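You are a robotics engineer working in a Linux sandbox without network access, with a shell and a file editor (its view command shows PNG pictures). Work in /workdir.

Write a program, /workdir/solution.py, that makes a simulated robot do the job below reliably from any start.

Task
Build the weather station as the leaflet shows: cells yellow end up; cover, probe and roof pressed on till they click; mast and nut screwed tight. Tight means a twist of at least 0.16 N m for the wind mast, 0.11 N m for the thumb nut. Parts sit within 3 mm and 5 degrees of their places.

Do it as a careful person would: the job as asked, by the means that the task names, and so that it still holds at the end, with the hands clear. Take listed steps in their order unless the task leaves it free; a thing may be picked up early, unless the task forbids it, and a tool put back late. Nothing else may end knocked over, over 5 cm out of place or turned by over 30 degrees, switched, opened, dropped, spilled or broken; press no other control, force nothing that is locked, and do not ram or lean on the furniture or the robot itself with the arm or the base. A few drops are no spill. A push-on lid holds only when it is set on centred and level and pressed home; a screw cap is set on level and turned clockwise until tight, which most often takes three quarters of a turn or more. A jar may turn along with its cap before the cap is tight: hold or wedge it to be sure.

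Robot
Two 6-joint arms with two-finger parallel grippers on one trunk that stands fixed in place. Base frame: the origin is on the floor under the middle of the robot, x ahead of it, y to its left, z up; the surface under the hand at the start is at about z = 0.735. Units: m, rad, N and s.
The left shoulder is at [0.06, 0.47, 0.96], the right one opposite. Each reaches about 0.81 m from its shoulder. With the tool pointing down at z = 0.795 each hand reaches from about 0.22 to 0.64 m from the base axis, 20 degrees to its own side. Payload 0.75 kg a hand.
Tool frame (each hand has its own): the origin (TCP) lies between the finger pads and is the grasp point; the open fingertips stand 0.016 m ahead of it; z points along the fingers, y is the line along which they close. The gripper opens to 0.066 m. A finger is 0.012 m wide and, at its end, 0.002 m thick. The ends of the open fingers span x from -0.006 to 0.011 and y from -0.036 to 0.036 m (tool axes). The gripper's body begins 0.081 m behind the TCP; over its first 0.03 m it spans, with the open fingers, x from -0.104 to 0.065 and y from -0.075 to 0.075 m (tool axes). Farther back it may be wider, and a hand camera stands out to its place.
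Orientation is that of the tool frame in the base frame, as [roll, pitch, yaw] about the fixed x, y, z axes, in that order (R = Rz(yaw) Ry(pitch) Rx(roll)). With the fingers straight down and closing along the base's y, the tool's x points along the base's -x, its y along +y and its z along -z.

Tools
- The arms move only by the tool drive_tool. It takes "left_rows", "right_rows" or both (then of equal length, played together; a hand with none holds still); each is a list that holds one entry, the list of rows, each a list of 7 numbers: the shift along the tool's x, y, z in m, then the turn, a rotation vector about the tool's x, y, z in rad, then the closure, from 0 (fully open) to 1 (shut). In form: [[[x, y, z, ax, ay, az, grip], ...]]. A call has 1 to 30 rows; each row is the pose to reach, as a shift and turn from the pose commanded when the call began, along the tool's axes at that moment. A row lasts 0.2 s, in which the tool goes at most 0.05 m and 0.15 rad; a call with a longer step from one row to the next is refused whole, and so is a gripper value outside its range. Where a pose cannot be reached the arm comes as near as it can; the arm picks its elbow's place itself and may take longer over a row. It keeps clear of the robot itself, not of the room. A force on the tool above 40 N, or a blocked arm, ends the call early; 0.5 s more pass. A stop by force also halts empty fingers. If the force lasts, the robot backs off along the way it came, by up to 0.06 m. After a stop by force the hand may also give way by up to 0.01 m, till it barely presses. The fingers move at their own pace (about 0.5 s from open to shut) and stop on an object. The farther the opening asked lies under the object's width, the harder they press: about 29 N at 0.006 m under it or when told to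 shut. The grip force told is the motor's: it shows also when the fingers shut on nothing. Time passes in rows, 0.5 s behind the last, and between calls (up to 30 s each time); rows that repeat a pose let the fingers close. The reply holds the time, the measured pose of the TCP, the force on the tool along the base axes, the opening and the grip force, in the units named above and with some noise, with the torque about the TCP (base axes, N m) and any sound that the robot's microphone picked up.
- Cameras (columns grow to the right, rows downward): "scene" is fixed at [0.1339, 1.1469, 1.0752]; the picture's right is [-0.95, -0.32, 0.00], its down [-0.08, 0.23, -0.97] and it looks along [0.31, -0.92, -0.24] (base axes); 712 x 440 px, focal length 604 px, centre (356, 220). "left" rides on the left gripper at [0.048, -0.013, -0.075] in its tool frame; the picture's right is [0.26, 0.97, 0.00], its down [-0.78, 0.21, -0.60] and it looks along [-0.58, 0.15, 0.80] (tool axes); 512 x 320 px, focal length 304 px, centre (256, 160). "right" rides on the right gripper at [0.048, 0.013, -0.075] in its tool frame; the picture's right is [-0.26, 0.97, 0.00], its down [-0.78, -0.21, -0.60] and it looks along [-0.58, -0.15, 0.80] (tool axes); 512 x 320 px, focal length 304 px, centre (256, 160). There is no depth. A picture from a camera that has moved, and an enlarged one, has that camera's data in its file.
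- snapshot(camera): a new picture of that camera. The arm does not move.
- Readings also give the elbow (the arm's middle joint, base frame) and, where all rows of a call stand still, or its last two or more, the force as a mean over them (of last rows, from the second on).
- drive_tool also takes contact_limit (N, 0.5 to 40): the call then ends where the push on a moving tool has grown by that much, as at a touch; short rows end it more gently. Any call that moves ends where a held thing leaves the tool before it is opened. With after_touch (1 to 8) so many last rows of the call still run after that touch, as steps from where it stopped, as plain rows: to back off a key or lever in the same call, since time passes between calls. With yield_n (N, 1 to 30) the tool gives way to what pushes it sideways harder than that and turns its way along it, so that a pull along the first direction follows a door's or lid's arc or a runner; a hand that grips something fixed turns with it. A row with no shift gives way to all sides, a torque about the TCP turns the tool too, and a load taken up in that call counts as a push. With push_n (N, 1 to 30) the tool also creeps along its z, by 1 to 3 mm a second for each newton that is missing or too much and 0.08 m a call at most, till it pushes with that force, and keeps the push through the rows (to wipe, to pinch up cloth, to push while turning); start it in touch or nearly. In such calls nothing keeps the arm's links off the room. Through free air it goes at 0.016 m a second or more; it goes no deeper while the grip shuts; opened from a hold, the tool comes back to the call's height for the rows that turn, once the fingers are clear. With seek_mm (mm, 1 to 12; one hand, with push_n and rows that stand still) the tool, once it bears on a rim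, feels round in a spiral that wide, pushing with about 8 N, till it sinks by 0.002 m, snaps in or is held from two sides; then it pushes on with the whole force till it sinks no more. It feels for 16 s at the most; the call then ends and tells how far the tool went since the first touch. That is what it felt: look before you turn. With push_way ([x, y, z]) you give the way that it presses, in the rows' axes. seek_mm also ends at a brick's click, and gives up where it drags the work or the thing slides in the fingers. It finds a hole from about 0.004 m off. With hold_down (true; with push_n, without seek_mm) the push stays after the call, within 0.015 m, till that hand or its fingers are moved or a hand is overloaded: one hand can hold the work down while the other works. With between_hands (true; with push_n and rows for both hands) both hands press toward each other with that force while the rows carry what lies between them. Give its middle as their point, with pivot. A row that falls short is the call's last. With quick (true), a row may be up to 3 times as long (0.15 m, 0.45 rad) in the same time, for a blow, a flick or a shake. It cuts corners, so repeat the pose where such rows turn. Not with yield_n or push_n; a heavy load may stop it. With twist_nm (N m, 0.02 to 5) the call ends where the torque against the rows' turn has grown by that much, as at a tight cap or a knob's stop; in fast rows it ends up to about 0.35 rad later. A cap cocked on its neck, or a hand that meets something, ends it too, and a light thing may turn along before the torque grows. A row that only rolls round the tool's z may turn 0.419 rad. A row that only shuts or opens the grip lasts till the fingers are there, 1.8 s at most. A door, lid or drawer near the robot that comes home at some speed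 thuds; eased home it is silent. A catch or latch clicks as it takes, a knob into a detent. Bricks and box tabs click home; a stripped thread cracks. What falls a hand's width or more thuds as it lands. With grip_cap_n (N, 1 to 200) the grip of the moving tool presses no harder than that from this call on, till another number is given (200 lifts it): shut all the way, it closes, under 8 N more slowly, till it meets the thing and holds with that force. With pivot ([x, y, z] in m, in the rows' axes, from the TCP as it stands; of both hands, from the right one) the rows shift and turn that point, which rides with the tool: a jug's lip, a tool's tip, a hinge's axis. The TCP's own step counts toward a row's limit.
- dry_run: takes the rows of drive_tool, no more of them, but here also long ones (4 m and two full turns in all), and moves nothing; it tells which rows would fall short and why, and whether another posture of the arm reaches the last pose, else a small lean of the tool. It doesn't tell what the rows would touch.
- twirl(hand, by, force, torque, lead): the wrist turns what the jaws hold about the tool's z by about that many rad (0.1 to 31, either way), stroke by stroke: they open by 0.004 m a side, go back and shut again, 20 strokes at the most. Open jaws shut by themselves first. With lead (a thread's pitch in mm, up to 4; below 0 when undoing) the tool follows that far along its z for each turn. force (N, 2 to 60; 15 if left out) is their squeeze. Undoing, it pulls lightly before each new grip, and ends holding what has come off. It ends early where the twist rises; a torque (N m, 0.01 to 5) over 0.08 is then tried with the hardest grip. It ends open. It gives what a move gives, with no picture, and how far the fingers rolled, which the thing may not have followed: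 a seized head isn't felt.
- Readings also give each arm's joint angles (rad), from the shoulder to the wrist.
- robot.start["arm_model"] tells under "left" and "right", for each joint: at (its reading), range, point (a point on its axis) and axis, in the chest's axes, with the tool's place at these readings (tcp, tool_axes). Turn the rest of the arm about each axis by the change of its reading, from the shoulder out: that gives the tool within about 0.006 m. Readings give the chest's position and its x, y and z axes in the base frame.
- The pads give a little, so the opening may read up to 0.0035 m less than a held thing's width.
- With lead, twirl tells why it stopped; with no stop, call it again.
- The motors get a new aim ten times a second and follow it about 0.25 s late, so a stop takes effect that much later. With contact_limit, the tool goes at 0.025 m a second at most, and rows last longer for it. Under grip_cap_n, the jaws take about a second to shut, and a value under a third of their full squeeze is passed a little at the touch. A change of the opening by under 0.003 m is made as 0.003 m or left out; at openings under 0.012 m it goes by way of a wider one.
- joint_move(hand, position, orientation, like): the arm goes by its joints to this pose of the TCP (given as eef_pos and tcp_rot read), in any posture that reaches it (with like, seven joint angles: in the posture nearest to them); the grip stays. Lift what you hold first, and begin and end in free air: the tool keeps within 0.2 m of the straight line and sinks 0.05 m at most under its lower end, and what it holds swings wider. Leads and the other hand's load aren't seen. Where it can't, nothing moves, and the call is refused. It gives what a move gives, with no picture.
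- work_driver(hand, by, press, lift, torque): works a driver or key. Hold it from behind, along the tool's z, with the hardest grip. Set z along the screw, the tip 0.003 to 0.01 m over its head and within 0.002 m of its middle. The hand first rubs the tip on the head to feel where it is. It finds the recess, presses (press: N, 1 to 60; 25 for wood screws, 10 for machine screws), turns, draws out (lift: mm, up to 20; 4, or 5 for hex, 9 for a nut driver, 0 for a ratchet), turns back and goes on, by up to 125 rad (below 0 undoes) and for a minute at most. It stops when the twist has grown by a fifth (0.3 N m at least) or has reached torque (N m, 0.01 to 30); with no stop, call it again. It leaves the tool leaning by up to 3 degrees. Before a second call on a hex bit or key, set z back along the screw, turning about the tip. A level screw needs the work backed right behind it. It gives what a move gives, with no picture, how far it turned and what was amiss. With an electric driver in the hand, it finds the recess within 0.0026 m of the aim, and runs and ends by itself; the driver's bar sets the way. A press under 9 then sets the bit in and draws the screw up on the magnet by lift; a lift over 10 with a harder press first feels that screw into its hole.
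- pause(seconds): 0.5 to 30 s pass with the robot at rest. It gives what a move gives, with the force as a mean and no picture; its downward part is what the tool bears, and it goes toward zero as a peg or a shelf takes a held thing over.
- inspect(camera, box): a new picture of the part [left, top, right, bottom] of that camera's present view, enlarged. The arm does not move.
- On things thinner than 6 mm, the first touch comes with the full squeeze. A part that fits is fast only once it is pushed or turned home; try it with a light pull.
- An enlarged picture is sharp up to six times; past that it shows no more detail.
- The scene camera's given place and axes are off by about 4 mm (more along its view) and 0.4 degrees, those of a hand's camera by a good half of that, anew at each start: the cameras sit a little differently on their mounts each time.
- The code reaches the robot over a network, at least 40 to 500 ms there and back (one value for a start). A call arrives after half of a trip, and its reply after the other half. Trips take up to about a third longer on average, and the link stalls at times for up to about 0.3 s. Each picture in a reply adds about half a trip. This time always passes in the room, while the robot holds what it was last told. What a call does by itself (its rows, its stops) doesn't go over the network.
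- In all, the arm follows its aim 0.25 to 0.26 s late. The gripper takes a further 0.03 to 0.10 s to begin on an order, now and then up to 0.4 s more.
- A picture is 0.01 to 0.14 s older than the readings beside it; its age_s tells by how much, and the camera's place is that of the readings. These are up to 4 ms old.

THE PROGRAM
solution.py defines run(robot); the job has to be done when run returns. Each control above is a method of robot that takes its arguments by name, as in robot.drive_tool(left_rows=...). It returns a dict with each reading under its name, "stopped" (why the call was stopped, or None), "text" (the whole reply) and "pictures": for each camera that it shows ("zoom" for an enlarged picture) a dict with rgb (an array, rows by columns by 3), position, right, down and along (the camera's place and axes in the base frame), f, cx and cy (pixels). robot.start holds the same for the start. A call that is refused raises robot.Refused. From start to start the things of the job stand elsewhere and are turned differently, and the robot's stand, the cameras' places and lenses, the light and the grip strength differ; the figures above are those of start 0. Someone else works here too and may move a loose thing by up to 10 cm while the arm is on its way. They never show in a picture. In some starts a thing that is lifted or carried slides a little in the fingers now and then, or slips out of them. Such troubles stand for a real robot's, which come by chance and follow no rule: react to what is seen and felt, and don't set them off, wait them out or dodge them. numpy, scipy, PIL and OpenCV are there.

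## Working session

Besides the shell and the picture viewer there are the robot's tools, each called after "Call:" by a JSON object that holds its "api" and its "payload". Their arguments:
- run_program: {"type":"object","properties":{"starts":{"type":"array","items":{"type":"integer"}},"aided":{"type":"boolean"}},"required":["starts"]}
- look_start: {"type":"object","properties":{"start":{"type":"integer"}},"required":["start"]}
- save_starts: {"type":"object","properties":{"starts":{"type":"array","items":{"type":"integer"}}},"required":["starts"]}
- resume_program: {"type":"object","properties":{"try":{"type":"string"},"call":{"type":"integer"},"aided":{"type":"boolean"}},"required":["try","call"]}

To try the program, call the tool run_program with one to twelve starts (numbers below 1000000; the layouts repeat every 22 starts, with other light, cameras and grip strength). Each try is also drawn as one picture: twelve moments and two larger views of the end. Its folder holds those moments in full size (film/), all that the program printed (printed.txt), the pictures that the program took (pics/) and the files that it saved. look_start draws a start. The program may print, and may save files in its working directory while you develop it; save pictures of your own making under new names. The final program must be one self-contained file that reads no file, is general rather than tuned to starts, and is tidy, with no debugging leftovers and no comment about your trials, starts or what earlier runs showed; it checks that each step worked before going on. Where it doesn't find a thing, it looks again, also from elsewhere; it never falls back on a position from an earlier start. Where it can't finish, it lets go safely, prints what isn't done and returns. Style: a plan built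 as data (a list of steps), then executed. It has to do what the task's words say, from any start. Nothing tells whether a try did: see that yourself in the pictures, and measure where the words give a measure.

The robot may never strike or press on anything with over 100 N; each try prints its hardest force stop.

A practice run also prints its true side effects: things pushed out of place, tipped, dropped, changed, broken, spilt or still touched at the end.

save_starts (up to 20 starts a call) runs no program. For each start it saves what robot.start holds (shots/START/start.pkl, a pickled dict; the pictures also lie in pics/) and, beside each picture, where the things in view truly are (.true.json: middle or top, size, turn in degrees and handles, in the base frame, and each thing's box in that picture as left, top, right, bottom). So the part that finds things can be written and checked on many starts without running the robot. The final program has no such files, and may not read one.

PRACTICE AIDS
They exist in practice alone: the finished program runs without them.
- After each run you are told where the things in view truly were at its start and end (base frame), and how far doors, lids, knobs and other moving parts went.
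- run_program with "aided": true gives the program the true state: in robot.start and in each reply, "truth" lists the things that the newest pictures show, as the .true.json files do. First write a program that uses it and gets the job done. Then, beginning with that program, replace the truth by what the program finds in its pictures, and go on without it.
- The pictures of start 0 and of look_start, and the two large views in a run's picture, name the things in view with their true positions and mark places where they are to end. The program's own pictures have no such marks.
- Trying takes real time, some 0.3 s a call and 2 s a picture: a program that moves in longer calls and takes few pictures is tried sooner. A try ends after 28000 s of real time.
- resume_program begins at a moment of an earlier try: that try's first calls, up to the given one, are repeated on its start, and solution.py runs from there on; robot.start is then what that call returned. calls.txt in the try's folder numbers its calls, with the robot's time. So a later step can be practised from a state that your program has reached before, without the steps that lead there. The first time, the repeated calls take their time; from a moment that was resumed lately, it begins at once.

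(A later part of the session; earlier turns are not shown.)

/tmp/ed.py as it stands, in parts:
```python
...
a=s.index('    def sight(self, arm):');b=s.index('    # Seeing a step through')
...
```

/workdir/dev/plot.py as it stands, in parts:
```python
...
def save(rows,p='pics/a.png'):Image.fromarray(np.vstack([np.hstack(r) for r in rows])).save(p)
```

```bash
cd /workdir; cp -r src dev/src_039
for s in 22 23 25 28 32 33; do echo "== $s"; grep -E "^wind|STROKE|check (mast|nut)" runs/039_start$s/log.txt | awk '/STROKE/{t=($3=="FIRM")?$5:$4; printf "%s ", t; next}{print ""; print}' | cut -c1-260 | grep -v '^$'; done; tail -1 runs/039_start*/log.txt | grep -v '^$' | head -0; grep -h checkpoint runs/039_start33/log.txt | tail -1
```

```text
== 22
check mast 0.63 [0.62 0.62 0.63] [-1.2  2.4  5.6] 1.50
wind mast left 20.00 78.00 -78.00 [-0.   0.   5.6]
0.04 0.00 -0.25 0.01 0.02 0.00 0.02 0.01 0.18 0.19 
check mast 0.70 [0.7  0.62 0.39] [-1.5  2.6  0.7] 1.55
wind mast collar left 66.00 12.00 -15.00 [0. 0. 0.]
0.36 0.39 
check mast 0.86 [0.86 0.8  0.38] [-0.6  1.6  0.3] 0.15
check nut 0.64 [0.64 0.62 0.63] [-0.3 -0.6  7.8] 1.57
wind nut left 28.00 66.00 -66.00 [ 0.  -0.   7.8]
-0.02 -0.03 0.04 0.02 -0.01 -0.03 0.03 -0.01 -0.01 0.03 0.02 0.00 0.02 -0.02 0.01 0.17 0.38 
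check nut 0.67 [0.67 0.62 0.6 ] [ 0.3 -0.5  0.4] 1.92
== 23
check mast 0.86 [0.86 0.8  0.8 ] [ 0.2 -0.4  5.2] 0.23
wind mast left 35.00 63.00 -63.00 [-0.  -0.   5.2]
0.03 0.04 0.04 0.07 0.04 0.03 0.02 0.06 0.04 0.04 0.22 0.15 
check mast 0.84 [0.84 0.79 0.29] [ 0.  -0.4  0.2] 0.24
wind mast collar left 66.00 15.00 -15.00 [0. 0. 0.]
0.44 0.37 
check mast 0.81 [0.81 0.76 0.36] [ 0.1 -0.3  0.1] 0.17
check nut 0.55 [0.24 0.55 0.55] [-0.3  0.3  8.3] 0.95
wind nut left 40.00 60.00 -60.00 [-0.   0.   8.3]
0.01 0.03 0.05 0.02 -0.02 0.00 0.07 0.01 0.07 0.02 0.05 0.07 -0.01 0.04 0.04 0.01 0.04 0.40 0.39 
check nut 0.61 [0.61 0.56 0.56] [-0.3 -0.   0.9] 0.65
== 25
check mast 0.84 [0.84 0.84 0.52] [ 0.2 -0.1  5.1] 0.48
wind mast left 40.00 51.00 -51.00 [0.  0.  5.1]
0.07 0.09 0.04 0.07 0.02 0.01 0.07 0.08 0.05 0.04 0.03 0.07 0.06 0.25 0.20 
check mast 0.86 [0.86 0.5  0.29] [-0.5 -1.8  0.1] 0.44
wind mast collar left 61.00 12.00 -12.00 [0. 0. 0.]
0.25 0.28 
check mast 0.81 [0.81 0.76 0.39] [-0.  -0.4  0.6] 0.29
check nut 0.73 [0.58 0.72 0.73] [0.2 0.6 7.8] 3.81
wind nut left 48.00 51.00 -51.00 [ 0.  -0.   7.8]
0.00 0.07 -0.31 -0.01 0.03 0.01 0.00 0.05 0.02 0.00 0.00 0.02 0.04 -0.25 0.05 0.02 0.00 0.05 0.05 -0.01 0.23 0.27 
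check nut 0.77 [0.77 0.72 0.42] [-0.1 -0.1 -0. ] 5.11
== 28
check mast 0.83 [0.83 0.76 0.52] [0.4 0.  1.7] 0.31
wind mast left 40.00 48.00 -48.00 [ 0. -0.  0.]
0.04 0.07 0.06 0.06 0.02 0.07 0.07 0.04 0.04 0.06 0.03 0.05 0.06 0.08 0.28 0.31 
check mast 0.77 [0.77 0.49 0.29] [ 0.6 -0.4 -0.5] 0.66
wind mast collar left 61.00 9.00 -12.00 [0. 0. 0.]
0.44 0.31 
check mast 0.84 [0.84 0.8  0.37] [ 0.6 -1.1  0.1] 0.66
check nut 0.66 [0.63 0.66 0.65] [ 0.6 -0.2  7.5] 5.16
wind nut left 48.00 51.00 -51.00 [0.  0.  7.5]
0.02 -0.02 -0.01 0.02 0.00 0.00 -0.01 -0.01 0.03 0.01 -0.02 -0.02 0.04 0.00 0.03 0.02 -0.02 0.03 0.03 -0.01 0.27 0.27 
check nut 0.78 [0.78 0.67 0.55] [ 0.4  0.  -0. ] 3.90
== 32
check mast 0.78 [0.78 0.77 0.77] [1.5 0.3 1.1] 0.46
wind mast left 40.00 51.00 -51.00 [ 0. -0.  0.]
0.00 0.01 -0.01 0.02 0.04 0.04 -0.02 0.01 0.04 0.03 0.00 0.03 0.02 0.09 0.26 0.26 
check mast 0.65 [0.65 0.51 0.29] [ 1.8 -4.   0.3] 2.13
wind mast collar left 61.00 9.00 -12.00 [0. 0. 0.]
0.34 0.35 
check mast 0.61 [0.6  0.61 0.28] [ 1.2 -2.9 -0. ] 1.56
check nut 0.56 [0.41 0.56 0.56] [-0.   0.6  8. ] 0.70
wind nut left 48.00 51.00 -51.00 [0. 0. 8.]
0.03 0.03 0.01 0.04 -0.05 0.00 0.00 0.05 -0.04 0.00 -0.19 -0.02 0.07 0.01 0.05 -0.01 0.02 0.03 -0.01 0.06 0.34 0.39 
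check nut 0.62 [0.62 0.57 0.57] [-0.4  0.4  0.6] 0.78
== 33
check mast 0.77 [0.77 0.77 0.56] [0.8 0.2 4.8] 0.98
wind mast left 44.00 33.00 -33.00 [0.  0.  4.8]
0.01 0.07 0.00 0.05 -0.01 0.04 -0.32 0.00 0.03 -0.01 0.01 0.02 -0.07 0.03 -0.01 0.01 0.01 0.06 0.00 0.01 0.13 0.09 0.07 0.10 0.11 0.14 0.12 0.10 0.13 0.11 
check mast 0.84 [0.84 0.62 0.25] [ 0.1 -0.1 -0.7] 1.07
wind mast collar left 51.00 3.00 -6.00 [0. 0. 0.]
0.17 0.14 0.14 0.30 0.13 0.19 0.18 0.20 0.24 0.28 
check mast 0.79 [0.79 0.62 0.3 ] [ 0.3 -0.5  0.5] 0.99
check nut 0.71 [0.71 0.69 0.68] [ 1.1 -0.5  7.7] 2.16
wind nut left 51.00 39.00 -39.00 [0.  0.  7.7]
-0.01 0.00 0.01 -0.02 0.02 0.08 -0.01 0.04 0.01 0.01 0.00 0.01 0.02 -0.01 0.02 -0.01 0.03 -0.03 0.01 0.07 0.04 0.01 0.02 0.06 0.02 0.00 0.19 0.33 
check nut 0.81 [0.81 0.72 0.48] [ 0.6 -0.7 -0.1] 2.90
== checkpoint 1659 done nut real=7718 cpu=210 sim=4526tail: option used in invalid context -- 1
```

```bash
cd /workdir; for s in 26 29; do echo "== $s"; awk '/#### step 12/{p=1} p' runs/039_start$s/log.txt | grep -vE "swoop|  low|track" | cut -c1-230 | head -48; done
```

```text
== 26
#### step 12 rotor
examine rotor (0.8674033149171271, 157) 0.73 [-0.8  0.4  1.8]mm [ 0.1  1.2 -0.1]deg [ 672.9 -362.9  760.7] 0.20
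hold right 44.00 Style(tilt=0.767944870877505, roll=0, span=21.6, low=20, azimuth=None, along=None, endwise=False) 0.72 direct
pre (0.8666666666666667, 65) 0.73 [ 0.2 -0.1 -0.3]mm [-0.1 -0.   0.1]deg
shut 19.40 21.60 [-1.3 -0.2 -0.2]mm [ 0.1  0.3 -0. ]deg
measure (0.7605633802816901, 162) 0.70 (0.66, 33) [167, 156.24, 156.24] in hand [-1.1  0.2 -0.1]mm [ 0.2 -0.2 -0.2]deg open False
aligned True [ 0.3 -0.1 74.1]
lowered False False [-0.3 -0.5 72.5]
measure (0.6886792452830188, 146) 0.62 (0.47058823529411764, 24) [145, 134.85, 133.92000000000002] in hand [ 0.1  0.  -0.4]mm [-0.1 -0.1 -0.3]deg open False
aligned True [ 0.1 -0.6 74. ]
lowered False False [-1.3 -0.6 72.1]
measure (0.6666666666666666, 140) 0.59 (0.6078431372549019, 31) [149, 140.43, 136.71] in hand [-0.2 -0.1 -0.1]mm [ 0.1 -0.   0.4]deg open False
aligned True [ 0.5 -0.3 73.3]
lowered False False [-0.4 -0.4 72.1]
measure (0.827906976744186, 178) 0.76 (0.6521739130434783, 30) [173, 160.89000000000001, 160.89000000000001] in hand [0.3 0.1 0.2]mm [0.1 0.5 0. ]deg open False
aligned True [ 0.1  0.3 74.5]
lowered False False [ 0.6  0.3 72.4]
TROUBLE rotor the rotor does not go in
down [-0.8 -1.1 -7.1]mm [-0.1 -0.   0. ]deg
base [0.18, 0.59]
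stock 4 {} [('rotor', np.float64(0.49))]
== checkpoint 1114 stock real=4400 cpu=169 sim=2486
examine rotor (0.8700564971751412, 154) 0.67 [-0.8  1.1  0.6]mm [0.1 0.9 0.5]deg [ 330.5 -198.4  749.9] 0.02
hold right 44.00 Style(tilt=0.767944870877505, roll=0, span=21.6, low=20, azimuth=None, along=None, endwise=False) 0.62 direct
pre (0.9142857142857143, 64) 0.74 [ 0.4 -0.2  0. ]mm [-0.1 -0.1  0.1]deg
shut 19.40 21.60 [-0.7 -0.4  0.2]mm [0.2 0.1 0.1]deg
measure (0.8558139534883721, 184) 0.78 (0.78, 39) [184, 171.12, 171.12] in hand [ 0.8  0.5 -0.1]mm [-0.1  0.3 -0.3]deg open False
aligned True [ 0.8  0.  74.4]
lowered False False [-0.2 -0.4 71.6]
measure (0.7477064220183486, 163) 0.68 (0.7450980392156863, 38) [170, 157.17000000000002, 156.24] in hand [-0.1  0.2 -0.7]mm [-0.4  0.7 -0.2]deg open False
aligned True [ 0.4  0.3 73.2]
lowered False False [-0.7 -0.1 73.1]
measure (0.7348837209302326, 158) 0.67 (0.7608695652173914, 35) [173, 155.31, 160.89000000000001] in hand [ 0.1 -0.3 -0.3]mm [-0.1  0.4 -0.1]deg open False
aligned True [-0.4  0.  73.9]
lowered False False [-0.1 -0.  73.7]
measure (0.8294930875576036, 180) 0.74 (0.7551020408163265, 37) [180, 165.54000000000002, 169.26000000000002] in hand [-0.  -0.1  0.2]mm [-0.2  0.2  0.1]deg open False
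aligned True [-0.1  0.3 74. ]
lowered False False [ 0.7 -0.3 74.2]
TROUBLE rotor the rotor does not go in
down [-0.7  0.4  0.4]mm [-0.1  0.   0. ]deg
base [0.19, 0.57]
stock 4 {} [('rotor', np.float64(0.45))]
== checkpoint 1294 stock real=4867 cpu=192 sim=2821
examine rotor (0.8666666666666667, 156) 0.68 [-1.   0.8  0.5]mm [-0.4  1.5  0.3]deg [ 331.8 -200.   750.2] 0.03
hold right 48.00 Style(tilt=0.8377580409572782, roll=0, span=21.6, low=20, azimuth=None, along=None, endwise=False) 0.73 direct
pre (0.9285714285714286, 65) 0.74 [ 0.4 -0.1 -0.2]mm [ 0.  -0.1  0.1]deg
shut 19.60 21.60 [-0.1  0.1  0.8]mm [ 0.1 -0.1 -0.2]deg
measure (0.8440366972477065, 184) 0.77 (0.7, 35) [185, 171.12, 173.91] in hand [ 0.2  0.4 -0.3]mm [0.1 0.1 0.2]deg open False
== 29
#### step 12 rotor
examine rotor (0.9021739130434783, 166) 0.79 [-0.6 -0.1  0.8]mm [0.1 0.1 0. ]deg [ 710.7 -381.4  752.9] 6.76
hold right 44.00 Style(tilt=0.767944870877505, roll=0, span=21.6, low=20, azimuth=None, along=None, endwise=False) 0.75 direct
pre (0.9180327868852459, 56) 0.83 [-0.  -0.   0.1]mm [-0.1  0.  -0. ]deg
shut 20.70 21.60 [-2.4  0.3 -1.3]mm [-0.1  0.2  0.1]deg
measure (0.7578947368421053, 144) 0.66 (0.68, 34) [153, 141.36, 144.15] in hand [-1.6  1.3  1. ]mm [-0.6 -0.2 -0.4]deg open False
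aligned True [-0.1 -0.6 75.4]
lowered False False [-0.7  0.1 73.2]
measure (0.7955801104972375, 144) 0.67 (0.62, 31) [156, 143.22, 143.22] in hand [-1.1  0.3  0.6]mm [-2.2 -2.6 -0.2]deg open False
aligned True [ 0.1  0.9 75.7]
lowered False False [-0.7  1.6 72.5]
measure (0.8, 148) 0.72 (0.6521739130434783, 30) [154, 141.36, 139.5] in hand [-1.2 -0.2  0.1]mm [-6.  -5.1 -6.9]deg open False
aligned True [ 0.9  0.  74.3]
lowered False False [ 3.4  2.4 73.3]
measure (0.8350515463917526, 162) 0.73 (0.6, 27) [167, 154.38, 154.38] in hand [-0.4  0.3  0.2]mm [-1.  -1.8 -1.4]deg open False
aligned True [-0.2  0.1 73.6]
lowered False False [ 4.6  3.4 73.8]
TROUBLE rotor the rotor does not go in
down [-2.4 -1.7  0.1]mm [-0.1  0.2 -0.1]deg
base [0.19, 0.5]
stock 4 {} []
== checkpoint 1261 stock real=5307 cpu=205 sim=3043
  [1265] {} None right hand out of reach, approached as far as the arm can: row 9 (row 9: the arm would meet the robot's body; short by 0.014 m and 0.157 rad)
examine rotor (0.8068181818181818, 142) 0.64 [-0.8  0.3  0.1]mm [-0.1  0.1  0.2]deg [ 321.1 -123.9  750. ] 0.01
hold right 44.00 Style(tilt=0.767944870877505, roll=0, span=21.6, low=20, azimuth=None, along=None, endwise=False) 0.59 direct
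pre (0.8382352941176471, 57) 0.68 [ 0.6 -0.7 -0.3]mm [-0.  -0.1  0.2]deg
TROUBLE rotor the fingers cannot get at the rotor
base [0.24, 0.5]
stock 4 {} []
== checkpoint 1367 stock real=5523 cpu=219 sim=3261
examine rotor (0.8702702702702703, 161) 0.73 [-1.   0.1  0.4]mm [-0.1  0.6  0.1]deg [ 310.7 -110.5  750.1] 0.03
hold right 44.00 Style(tilt=0.767944870877505, roll=0, span=21.6, low=20, azimuth=None, along=None, endwise=False) 0.59 direct
pre (0.8615384615384616, 56) 0.66 [ 0.4 -0.8 -0.4]mm [ 0.  0. -0.]deg
shut 20.40 21.60 [-1.4 -0.4 -0.8]mm [ 0.   0.2 -0. ]deg
measure (0.8186274509803921, 167) 0.71 (0.49019607843137253, 25) [166, 155.31, 153.45000000000002] in hand [-0.7  0.3 -0.4]mm [-0.   0.1  0.2]deg open False
aligned True [ 0.1 -0.2 75.5]
lowered False False [ 0.3  0.5 71.2]
measure (0.7878787878787878, 156) 0.70 (0.6538461538461539, 34) [157, 149.73000000000002, 144.15] in hand [-1.7  0.   1.2]mm [ 1.6 -3.7  1.7]deg open False
aligned True [ 0.2 -0.7 74.2]
lowered False False [ 0.1 -0.1 71.5]
measure (0.8222222222222222, 148) 0.73 (0.6415094339622641, 34) [145, 134.85, 132.99] in hand [-0.8  0.1 -0.1]mm [ 4.1 -2.6  5. ]deg open False
aligned True [-0.5  0.4 74.5]
lowered False False [ 1.4  1.6 72.7]
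measure (0.7872340425531915, 148) 0.69 (0.6086956521739131, 28) [167, 156.24, 154.38] in hand [-0.8 -0.5  0.7]mm [ 0.8 -1.2  0.7]deg open False
aligned True [-0.2 -0.  73.7]
lowered False False [ 3.   2.8 72.8]
TROUBLE rotor the rotor does not go in
down [-2.  -1.   0.7]mm [-0.   0.1  0.1]deg
```

```bash
cd /workdir; for s in 22 23 25 27 28 30 32 33; do echo "== $s"; awk '/#### step 12/{p=1} /#### step 13/{p=0} p' runs/039_start$s/log.txt | grep -E "hold|measure|lowered|shut" | cut -c1-230 | head -12; done
```

```text
== 22
hold right 61.00 Style(tilt=1.064650843716541, roll=0, span=21.6, low=20, azimuth=None, along=None, endwise=False) 1.36 direct
shut 20.00 21.60 [-0.6 -2.5  0.1]mm [-0.   0.2 -0.4]deg
measure (0.7386934673366834, 147) 0.64 (0.86, 43) [151, 143.22, 140.43] in hand [-0.3 -0.7  0.6]mm [ 3.4 -0.3  1.4]deg open False
lowered False False [ 4.   2.  72.5]
measure (0.6229508196721312, 114) 0.53 (0.9298245614035088, 53) [109, 102.30000000000001, 101.37] in hand [ 0.1 -0.4 -0.6]mm [ 1.2 -0.6  1. ]deg open False
lowered True False [3.8 3.4 3.4]
hold left 28.00 Style(tilt=0.4886921905584123, roll=0, span=21.6, low=20, azimuth=None, along=None, endwise=False) 0.34 direct
shut 20.00 21.60 [ 0.4  0.4 -0.1]mm [ 0.  0. -0.]deg
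measure (0.84, 189) 0.76 (0.9649122807017544, 55) [192, 179.49, 175.77] in hand [ 0.5 -0.8 -1.2]mm [-0.6 -0.1 -1.7]deg open False
lowered True False [-0.6  0.4  0.1]
== 23
hold right 54.00 Style(tilt=0.9424777960769379, roll=0, span=21.6, low=20, azimuth=None, along=None, endwise=False) 0.93 direct
shut 20.10 21.60 [-1.4 -0.  -0.7]mm [0.1 0.  0.1]deg
measure (0.7696078431372549, 157) 0.64 (0.9411764705882353, 48) [158, 146.94, 146.94] in hand [-0.1  0.1  0.2]mm [0.6 0.  0.8]deg open False
lowered True False [0.4 0.6 1.1]
== 25
hold right 44.00 Style(tilt=0.767944870877505, roll=0, span=21.6, low=20, azimuth=None, along=None, endwise=False) 0.78 direct
shut 20.50 21.60 [ 0.1 -0.4 -0.7]mm [-0.  -0.   0.1]deg
measure (0.7547169811320755, 160) 0.63 (0.9615384615384616, 50) [156, 145.08, 146.94] in hand [-0.2  0.  -0.3]mm [-0.3 -0.1 -0.3]deg open False
lowered True False [-0.4  0.1  0.7]
== 27
hold right 35.00 Style(tilt=0.6108652381980153, roll=0, span=21.6, low=20, azimuth=None, along=None, endwise=False) 0.39 direct
shut 20.70 21.60 [-1.4 -1.   0.5]mm [-0.4 -0.   0. ]deg
measure (0.7180851063829787, 135) 0.51 (0.9591836734693877, 47) [132, 125.55000000000001, 123.69000000000001] in hand [ 1.2  0.1 -0.4]mm [-0.5  0.7  0.3]deg open False
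lowered True False [-0.7 -0.2 -0.6]
== 28
hold right 44.00 Style(tilt=0.767944870877505, roll=0, span=21.6, low=20, azimuth=None, along=None, endwise=False) 0.79 direct
shut 20.90 21.60 [-0.6  0.3 -0.6]mm [ 0.2  0.2 -0.1]deg
measure (0.7028301886792453, 149) 0.58 (0.9166666666666666, 44) [143, 132.06, 134.85] in hand [-0.4  0.5 -0.2]mm [-0.1 -0.  -0.1]deg open False
lowered True False [0.4 0.6 0.1]
== 30
hold right 44.00 Style(tilt=0.767944870877505, roll=0, span=21.6, low=20, azimuth=None, along=None, endwise=False) 0.44 direct
shut 20.00 21.60 [-1.3 -0.1  0.6]mm [-0.4  0.   0.2]deg
measure (0.7336956521739131, 135) 0.53 (0.9361702127659575, 44) [140, 130.20000000000002, 132.06] in hand [-0.7 -0.4 -0.4]mm [0.1 0.2 0.2]deg open False
lowered True False [0.8 0.5 1.8]
== 32
hold right 44.00 Style(tilt=0.767944870877505, roll=0, span=21.6, low=20, azimuth=None, along=None, endwise=False) 0.69 direct
shut 19.70 21.60 [ 0.5  1.  -0.2]mm [ 0.1  0.  -0.1]deg
measure (0.6132075471698113, 130) 0.42 (0.7142857142857143, 35) [116, 106.95, 115.32000000000001] in hand [ 0.1 -0.2  0.1]mm [-1.2 -0.1 -1.5]deg open False
lowered False False [ 0.6  0.2 73.6]
measure (0.5734597156398105, 121) 0.40 (0.8367346938775511, 41) [118, 106.95, 107.88000000000001] in hand [ 0.3 -0.1 -0.1]mm [-0.2  0.6 -0.8]deg open False
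lowered False False [-1.1 -0.4 72.8]
measure (0.6161137440758294, 130) 0.44 (0.8301886792452831, 44) [122, 114.39, 118.11] in hand [ 0.3  0.5 -0.2]mm [-0.5  0.9 -0.2]deg open False
lowered True False [-0.5  0.   1.7]
== 33
hold right 57.00 Style(tilt=0.9948376736367679, roll=0, span=21.6, low=20, azimuth=None, along=None, endwise=False) 1.13 direct
shut 19.50 21.60 [ 0.2 -0.5  0.5]mm [-0.  -0.1  0.2]deg
measure (0.7294685990338164, 151) 0.64 (0.8431372549019608, 43) [149, 143.22, 135.78] in hand [ 0.4  0.1 -0.1]mm [ 0.2  0.6 -0. ]deg open False
lowered False False [-0.5  0.5 74. ]
measure (0.6405529953917051, 139) 0.56 (0.92, 46) [163, 146.94, 151.59] in hand [ 1.  -0.5  0.3]mm [-0.1  0.4 -0.1]deg open False
lowered True False [0.4 0.4 0.6]
```

```bash
cd /workdir; cat dev/show.py; ls runs/039_start26/*hover_rotor.jpg | head -3; awk '/#### step 11/{p=1} p' runs/039_start26/log.txt | grep -E "track|check m" | head -20 | cut -c1-200; python3 - <<'EOF'
from PIL import Image
import glob
fs=[sorted(glob.glob(f'runs/039_start{s}/*hover_rotor.jpg'))[k] for s,k in ((26,0),(26,4),(29,0),(25,0))]
im=Image.new('RGB',(1920,1600))
for i,f in enumerate(fs): im.paste(Image.open(f),(0,400*i))
im.save('pics/a.png')
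EOF
```

```text
# show.py run pattern... -> pics/a.png (one row per overlay file)
import sys,glob,numpy as np
from PIL import Image,ImageDraw
run=glob.glob(f'runs/{sys.argv[1]}*')[0];fs=sorted(f for p in sys.argv[2:] for f in glob.glob(f'{run}/o*{p}*.jpg'))
tiles=[]
for f in fs:
    a=Image.open(f)
    for k in range(a.width//640):
        t=a.crop((640*k,0,640*k+640,400));ImageDraw.Draw(t).text((4,4),f.split('/')[-1][:-4],fill=(255,0,255));tiles.append(t)
cols=3 if len(tiles)<=9 else 4;w=560 if cols==3 else 450;h=w*5//8;rows=-(-len(tiles)//cols)
out=Image.new('RGB',(w*min(cols,len(tiles)),h*rows))
for i,t in enumerate(tiles):out.paste(t.resize((w,h),Image.LANCZOS),(i%cols*w,i//cols*h))
out.save('pics/a.png');print(len(tiles),'tiles')
runs/039_start26/o0949_hover_rotor.jpg
runs/039_start26/o0968_hover_rotor.jpg
runs/039_start26/o0983_hover_rotor.jpg
  track (0.6076923076923076, 237) base [-1.   1.2  0.3]mm [ 0.2 -0.1  0.7]deg host [-1.   1.2  0.3]mm [ 0.2 -0.1  0.7]deg
  track (0.574, 287) base [ 4.5 -1.  -0.9]mm [-0. -0. -1.]deg host [ 4.5 -1.  -0.9]mm [-0. -0. -1.]deg
check mast 0.82 [0.82 0.8  0.58] [-0.3 -1.8  4.9] 0.39
  track (0.5145888594164456, 194) base [-2.6  0.3 -0.1]mm [0.1 0.1 0.1]deg host [-2.6  0.3 -0.1]mm [0.1 0.1 0.1]deg
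check mast 0.87 [0.87 0.83 0.38] [-0.  -1.   0.4] 0.36
  track (0.536144578313253, 267) base [ 1.4  1.  -0.2]mm [ 0.  -0.  -0.4]deg host [ 1.4  1.  -0.2]mm [ 0.  -0.  -0.4]deg
check mast 0.81 [0.81 0.75 0.36] [-0.2 -1.7  0.5] 0.55
  track (0.5614035087719298, 64) base [-0.5  1.  -0.1]mm [-0.   0.2 -1. ]deg host [-0.3  0.8 -0.1]mm [ 0.1  0.1 -1. ]deg
  track (0.5300546448087432, 97) base [ 1.  -0.6  0.2]mm [-0.   0.1 -1. ]deg host [ 1.7 -0.8  0.2]mm [ 0.  -0.1 -1. ]deg
  track (0.43169398907103823, 79) base [0.5 1.9 0.3]mm [-0.2 -0.  -0.2]deg host [1.6 2.2 0.4]mm [-0.1 -0.4 -0.2]deg
  track (0.5666666666666667, 68) base [-0.7 -1.4 -0.5]mm [ 0.  -0.1  0.6]deg host [-0.4 -1.7 -0.8]mm [-0.1 -0.2  0.5]deg
  track (0.7394957983193278, 88) base [ 0.7 -1.2 -0.1]mm [ 0.1 -0.  -0.4]deg host [ 0.9 -1.2 -0.4]mm [ 0.2 -0.4 -0.4]deg
  track (0.5495495495495496, 61) base [-0.5  0.3 -0.7]mm [ 0.  -0.   0.2]deg host [-0.2 -0.1 -1. ]mm [-0.1 -0.2  0.2]deg
  track (0.6, 63) base [-0.5 -0.2 -0.5]mm [ 0.  -0.1  0.2]deg host [-0.3 -0.5 -0.6]mm [ 0.  -0.1  0.2]deg
  track (0.536, 67) base [ 0.1 -0.1 -0.3]mm [ 0.  -0.   0.2]deg host [-0.1 -0.2 -0.6]mm [-0.   0.2  0.2]deg
  track (0.6343283582089553, 85) base [-0.3  0.9 -0. ]mm [ 0.  -0.1  0.8]deg host [-0.2  1.8 -0.2]mm [ 0.3 -0.1  0.8]deg
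  track (0.6496350364963503, 89) base [-0.1 -0.9 -0.4]mm [ 0.1  0.  -0.1]deg host [ 0.  -0.2 -0.8]mm [ 0.1  0.  -0.1]deg
  track (0.6363636363636364, 84) base [ 0.5 -0.2 -0. ]mm [ 0.  -0.   0.1]deg host [ 0.3 -0.2  0.2]mm [ 0.  -0.1  0.1]deg
  track (0.6290322580645161, 78) base [ 0.1 -0.2 -0.1]mm [ 0.   0.  -0.4]deg host [-0.6 -0.5 -0.3]mm [ 0.  -0.  -0.4]deg
  track (0.5, 124) base [-0.2 -0.7  0.3]mm [-0.  -0.   0.3]deg host [ 0.3 -0.8  0. ]mm [-0.1 -0.   0.3]deg
```

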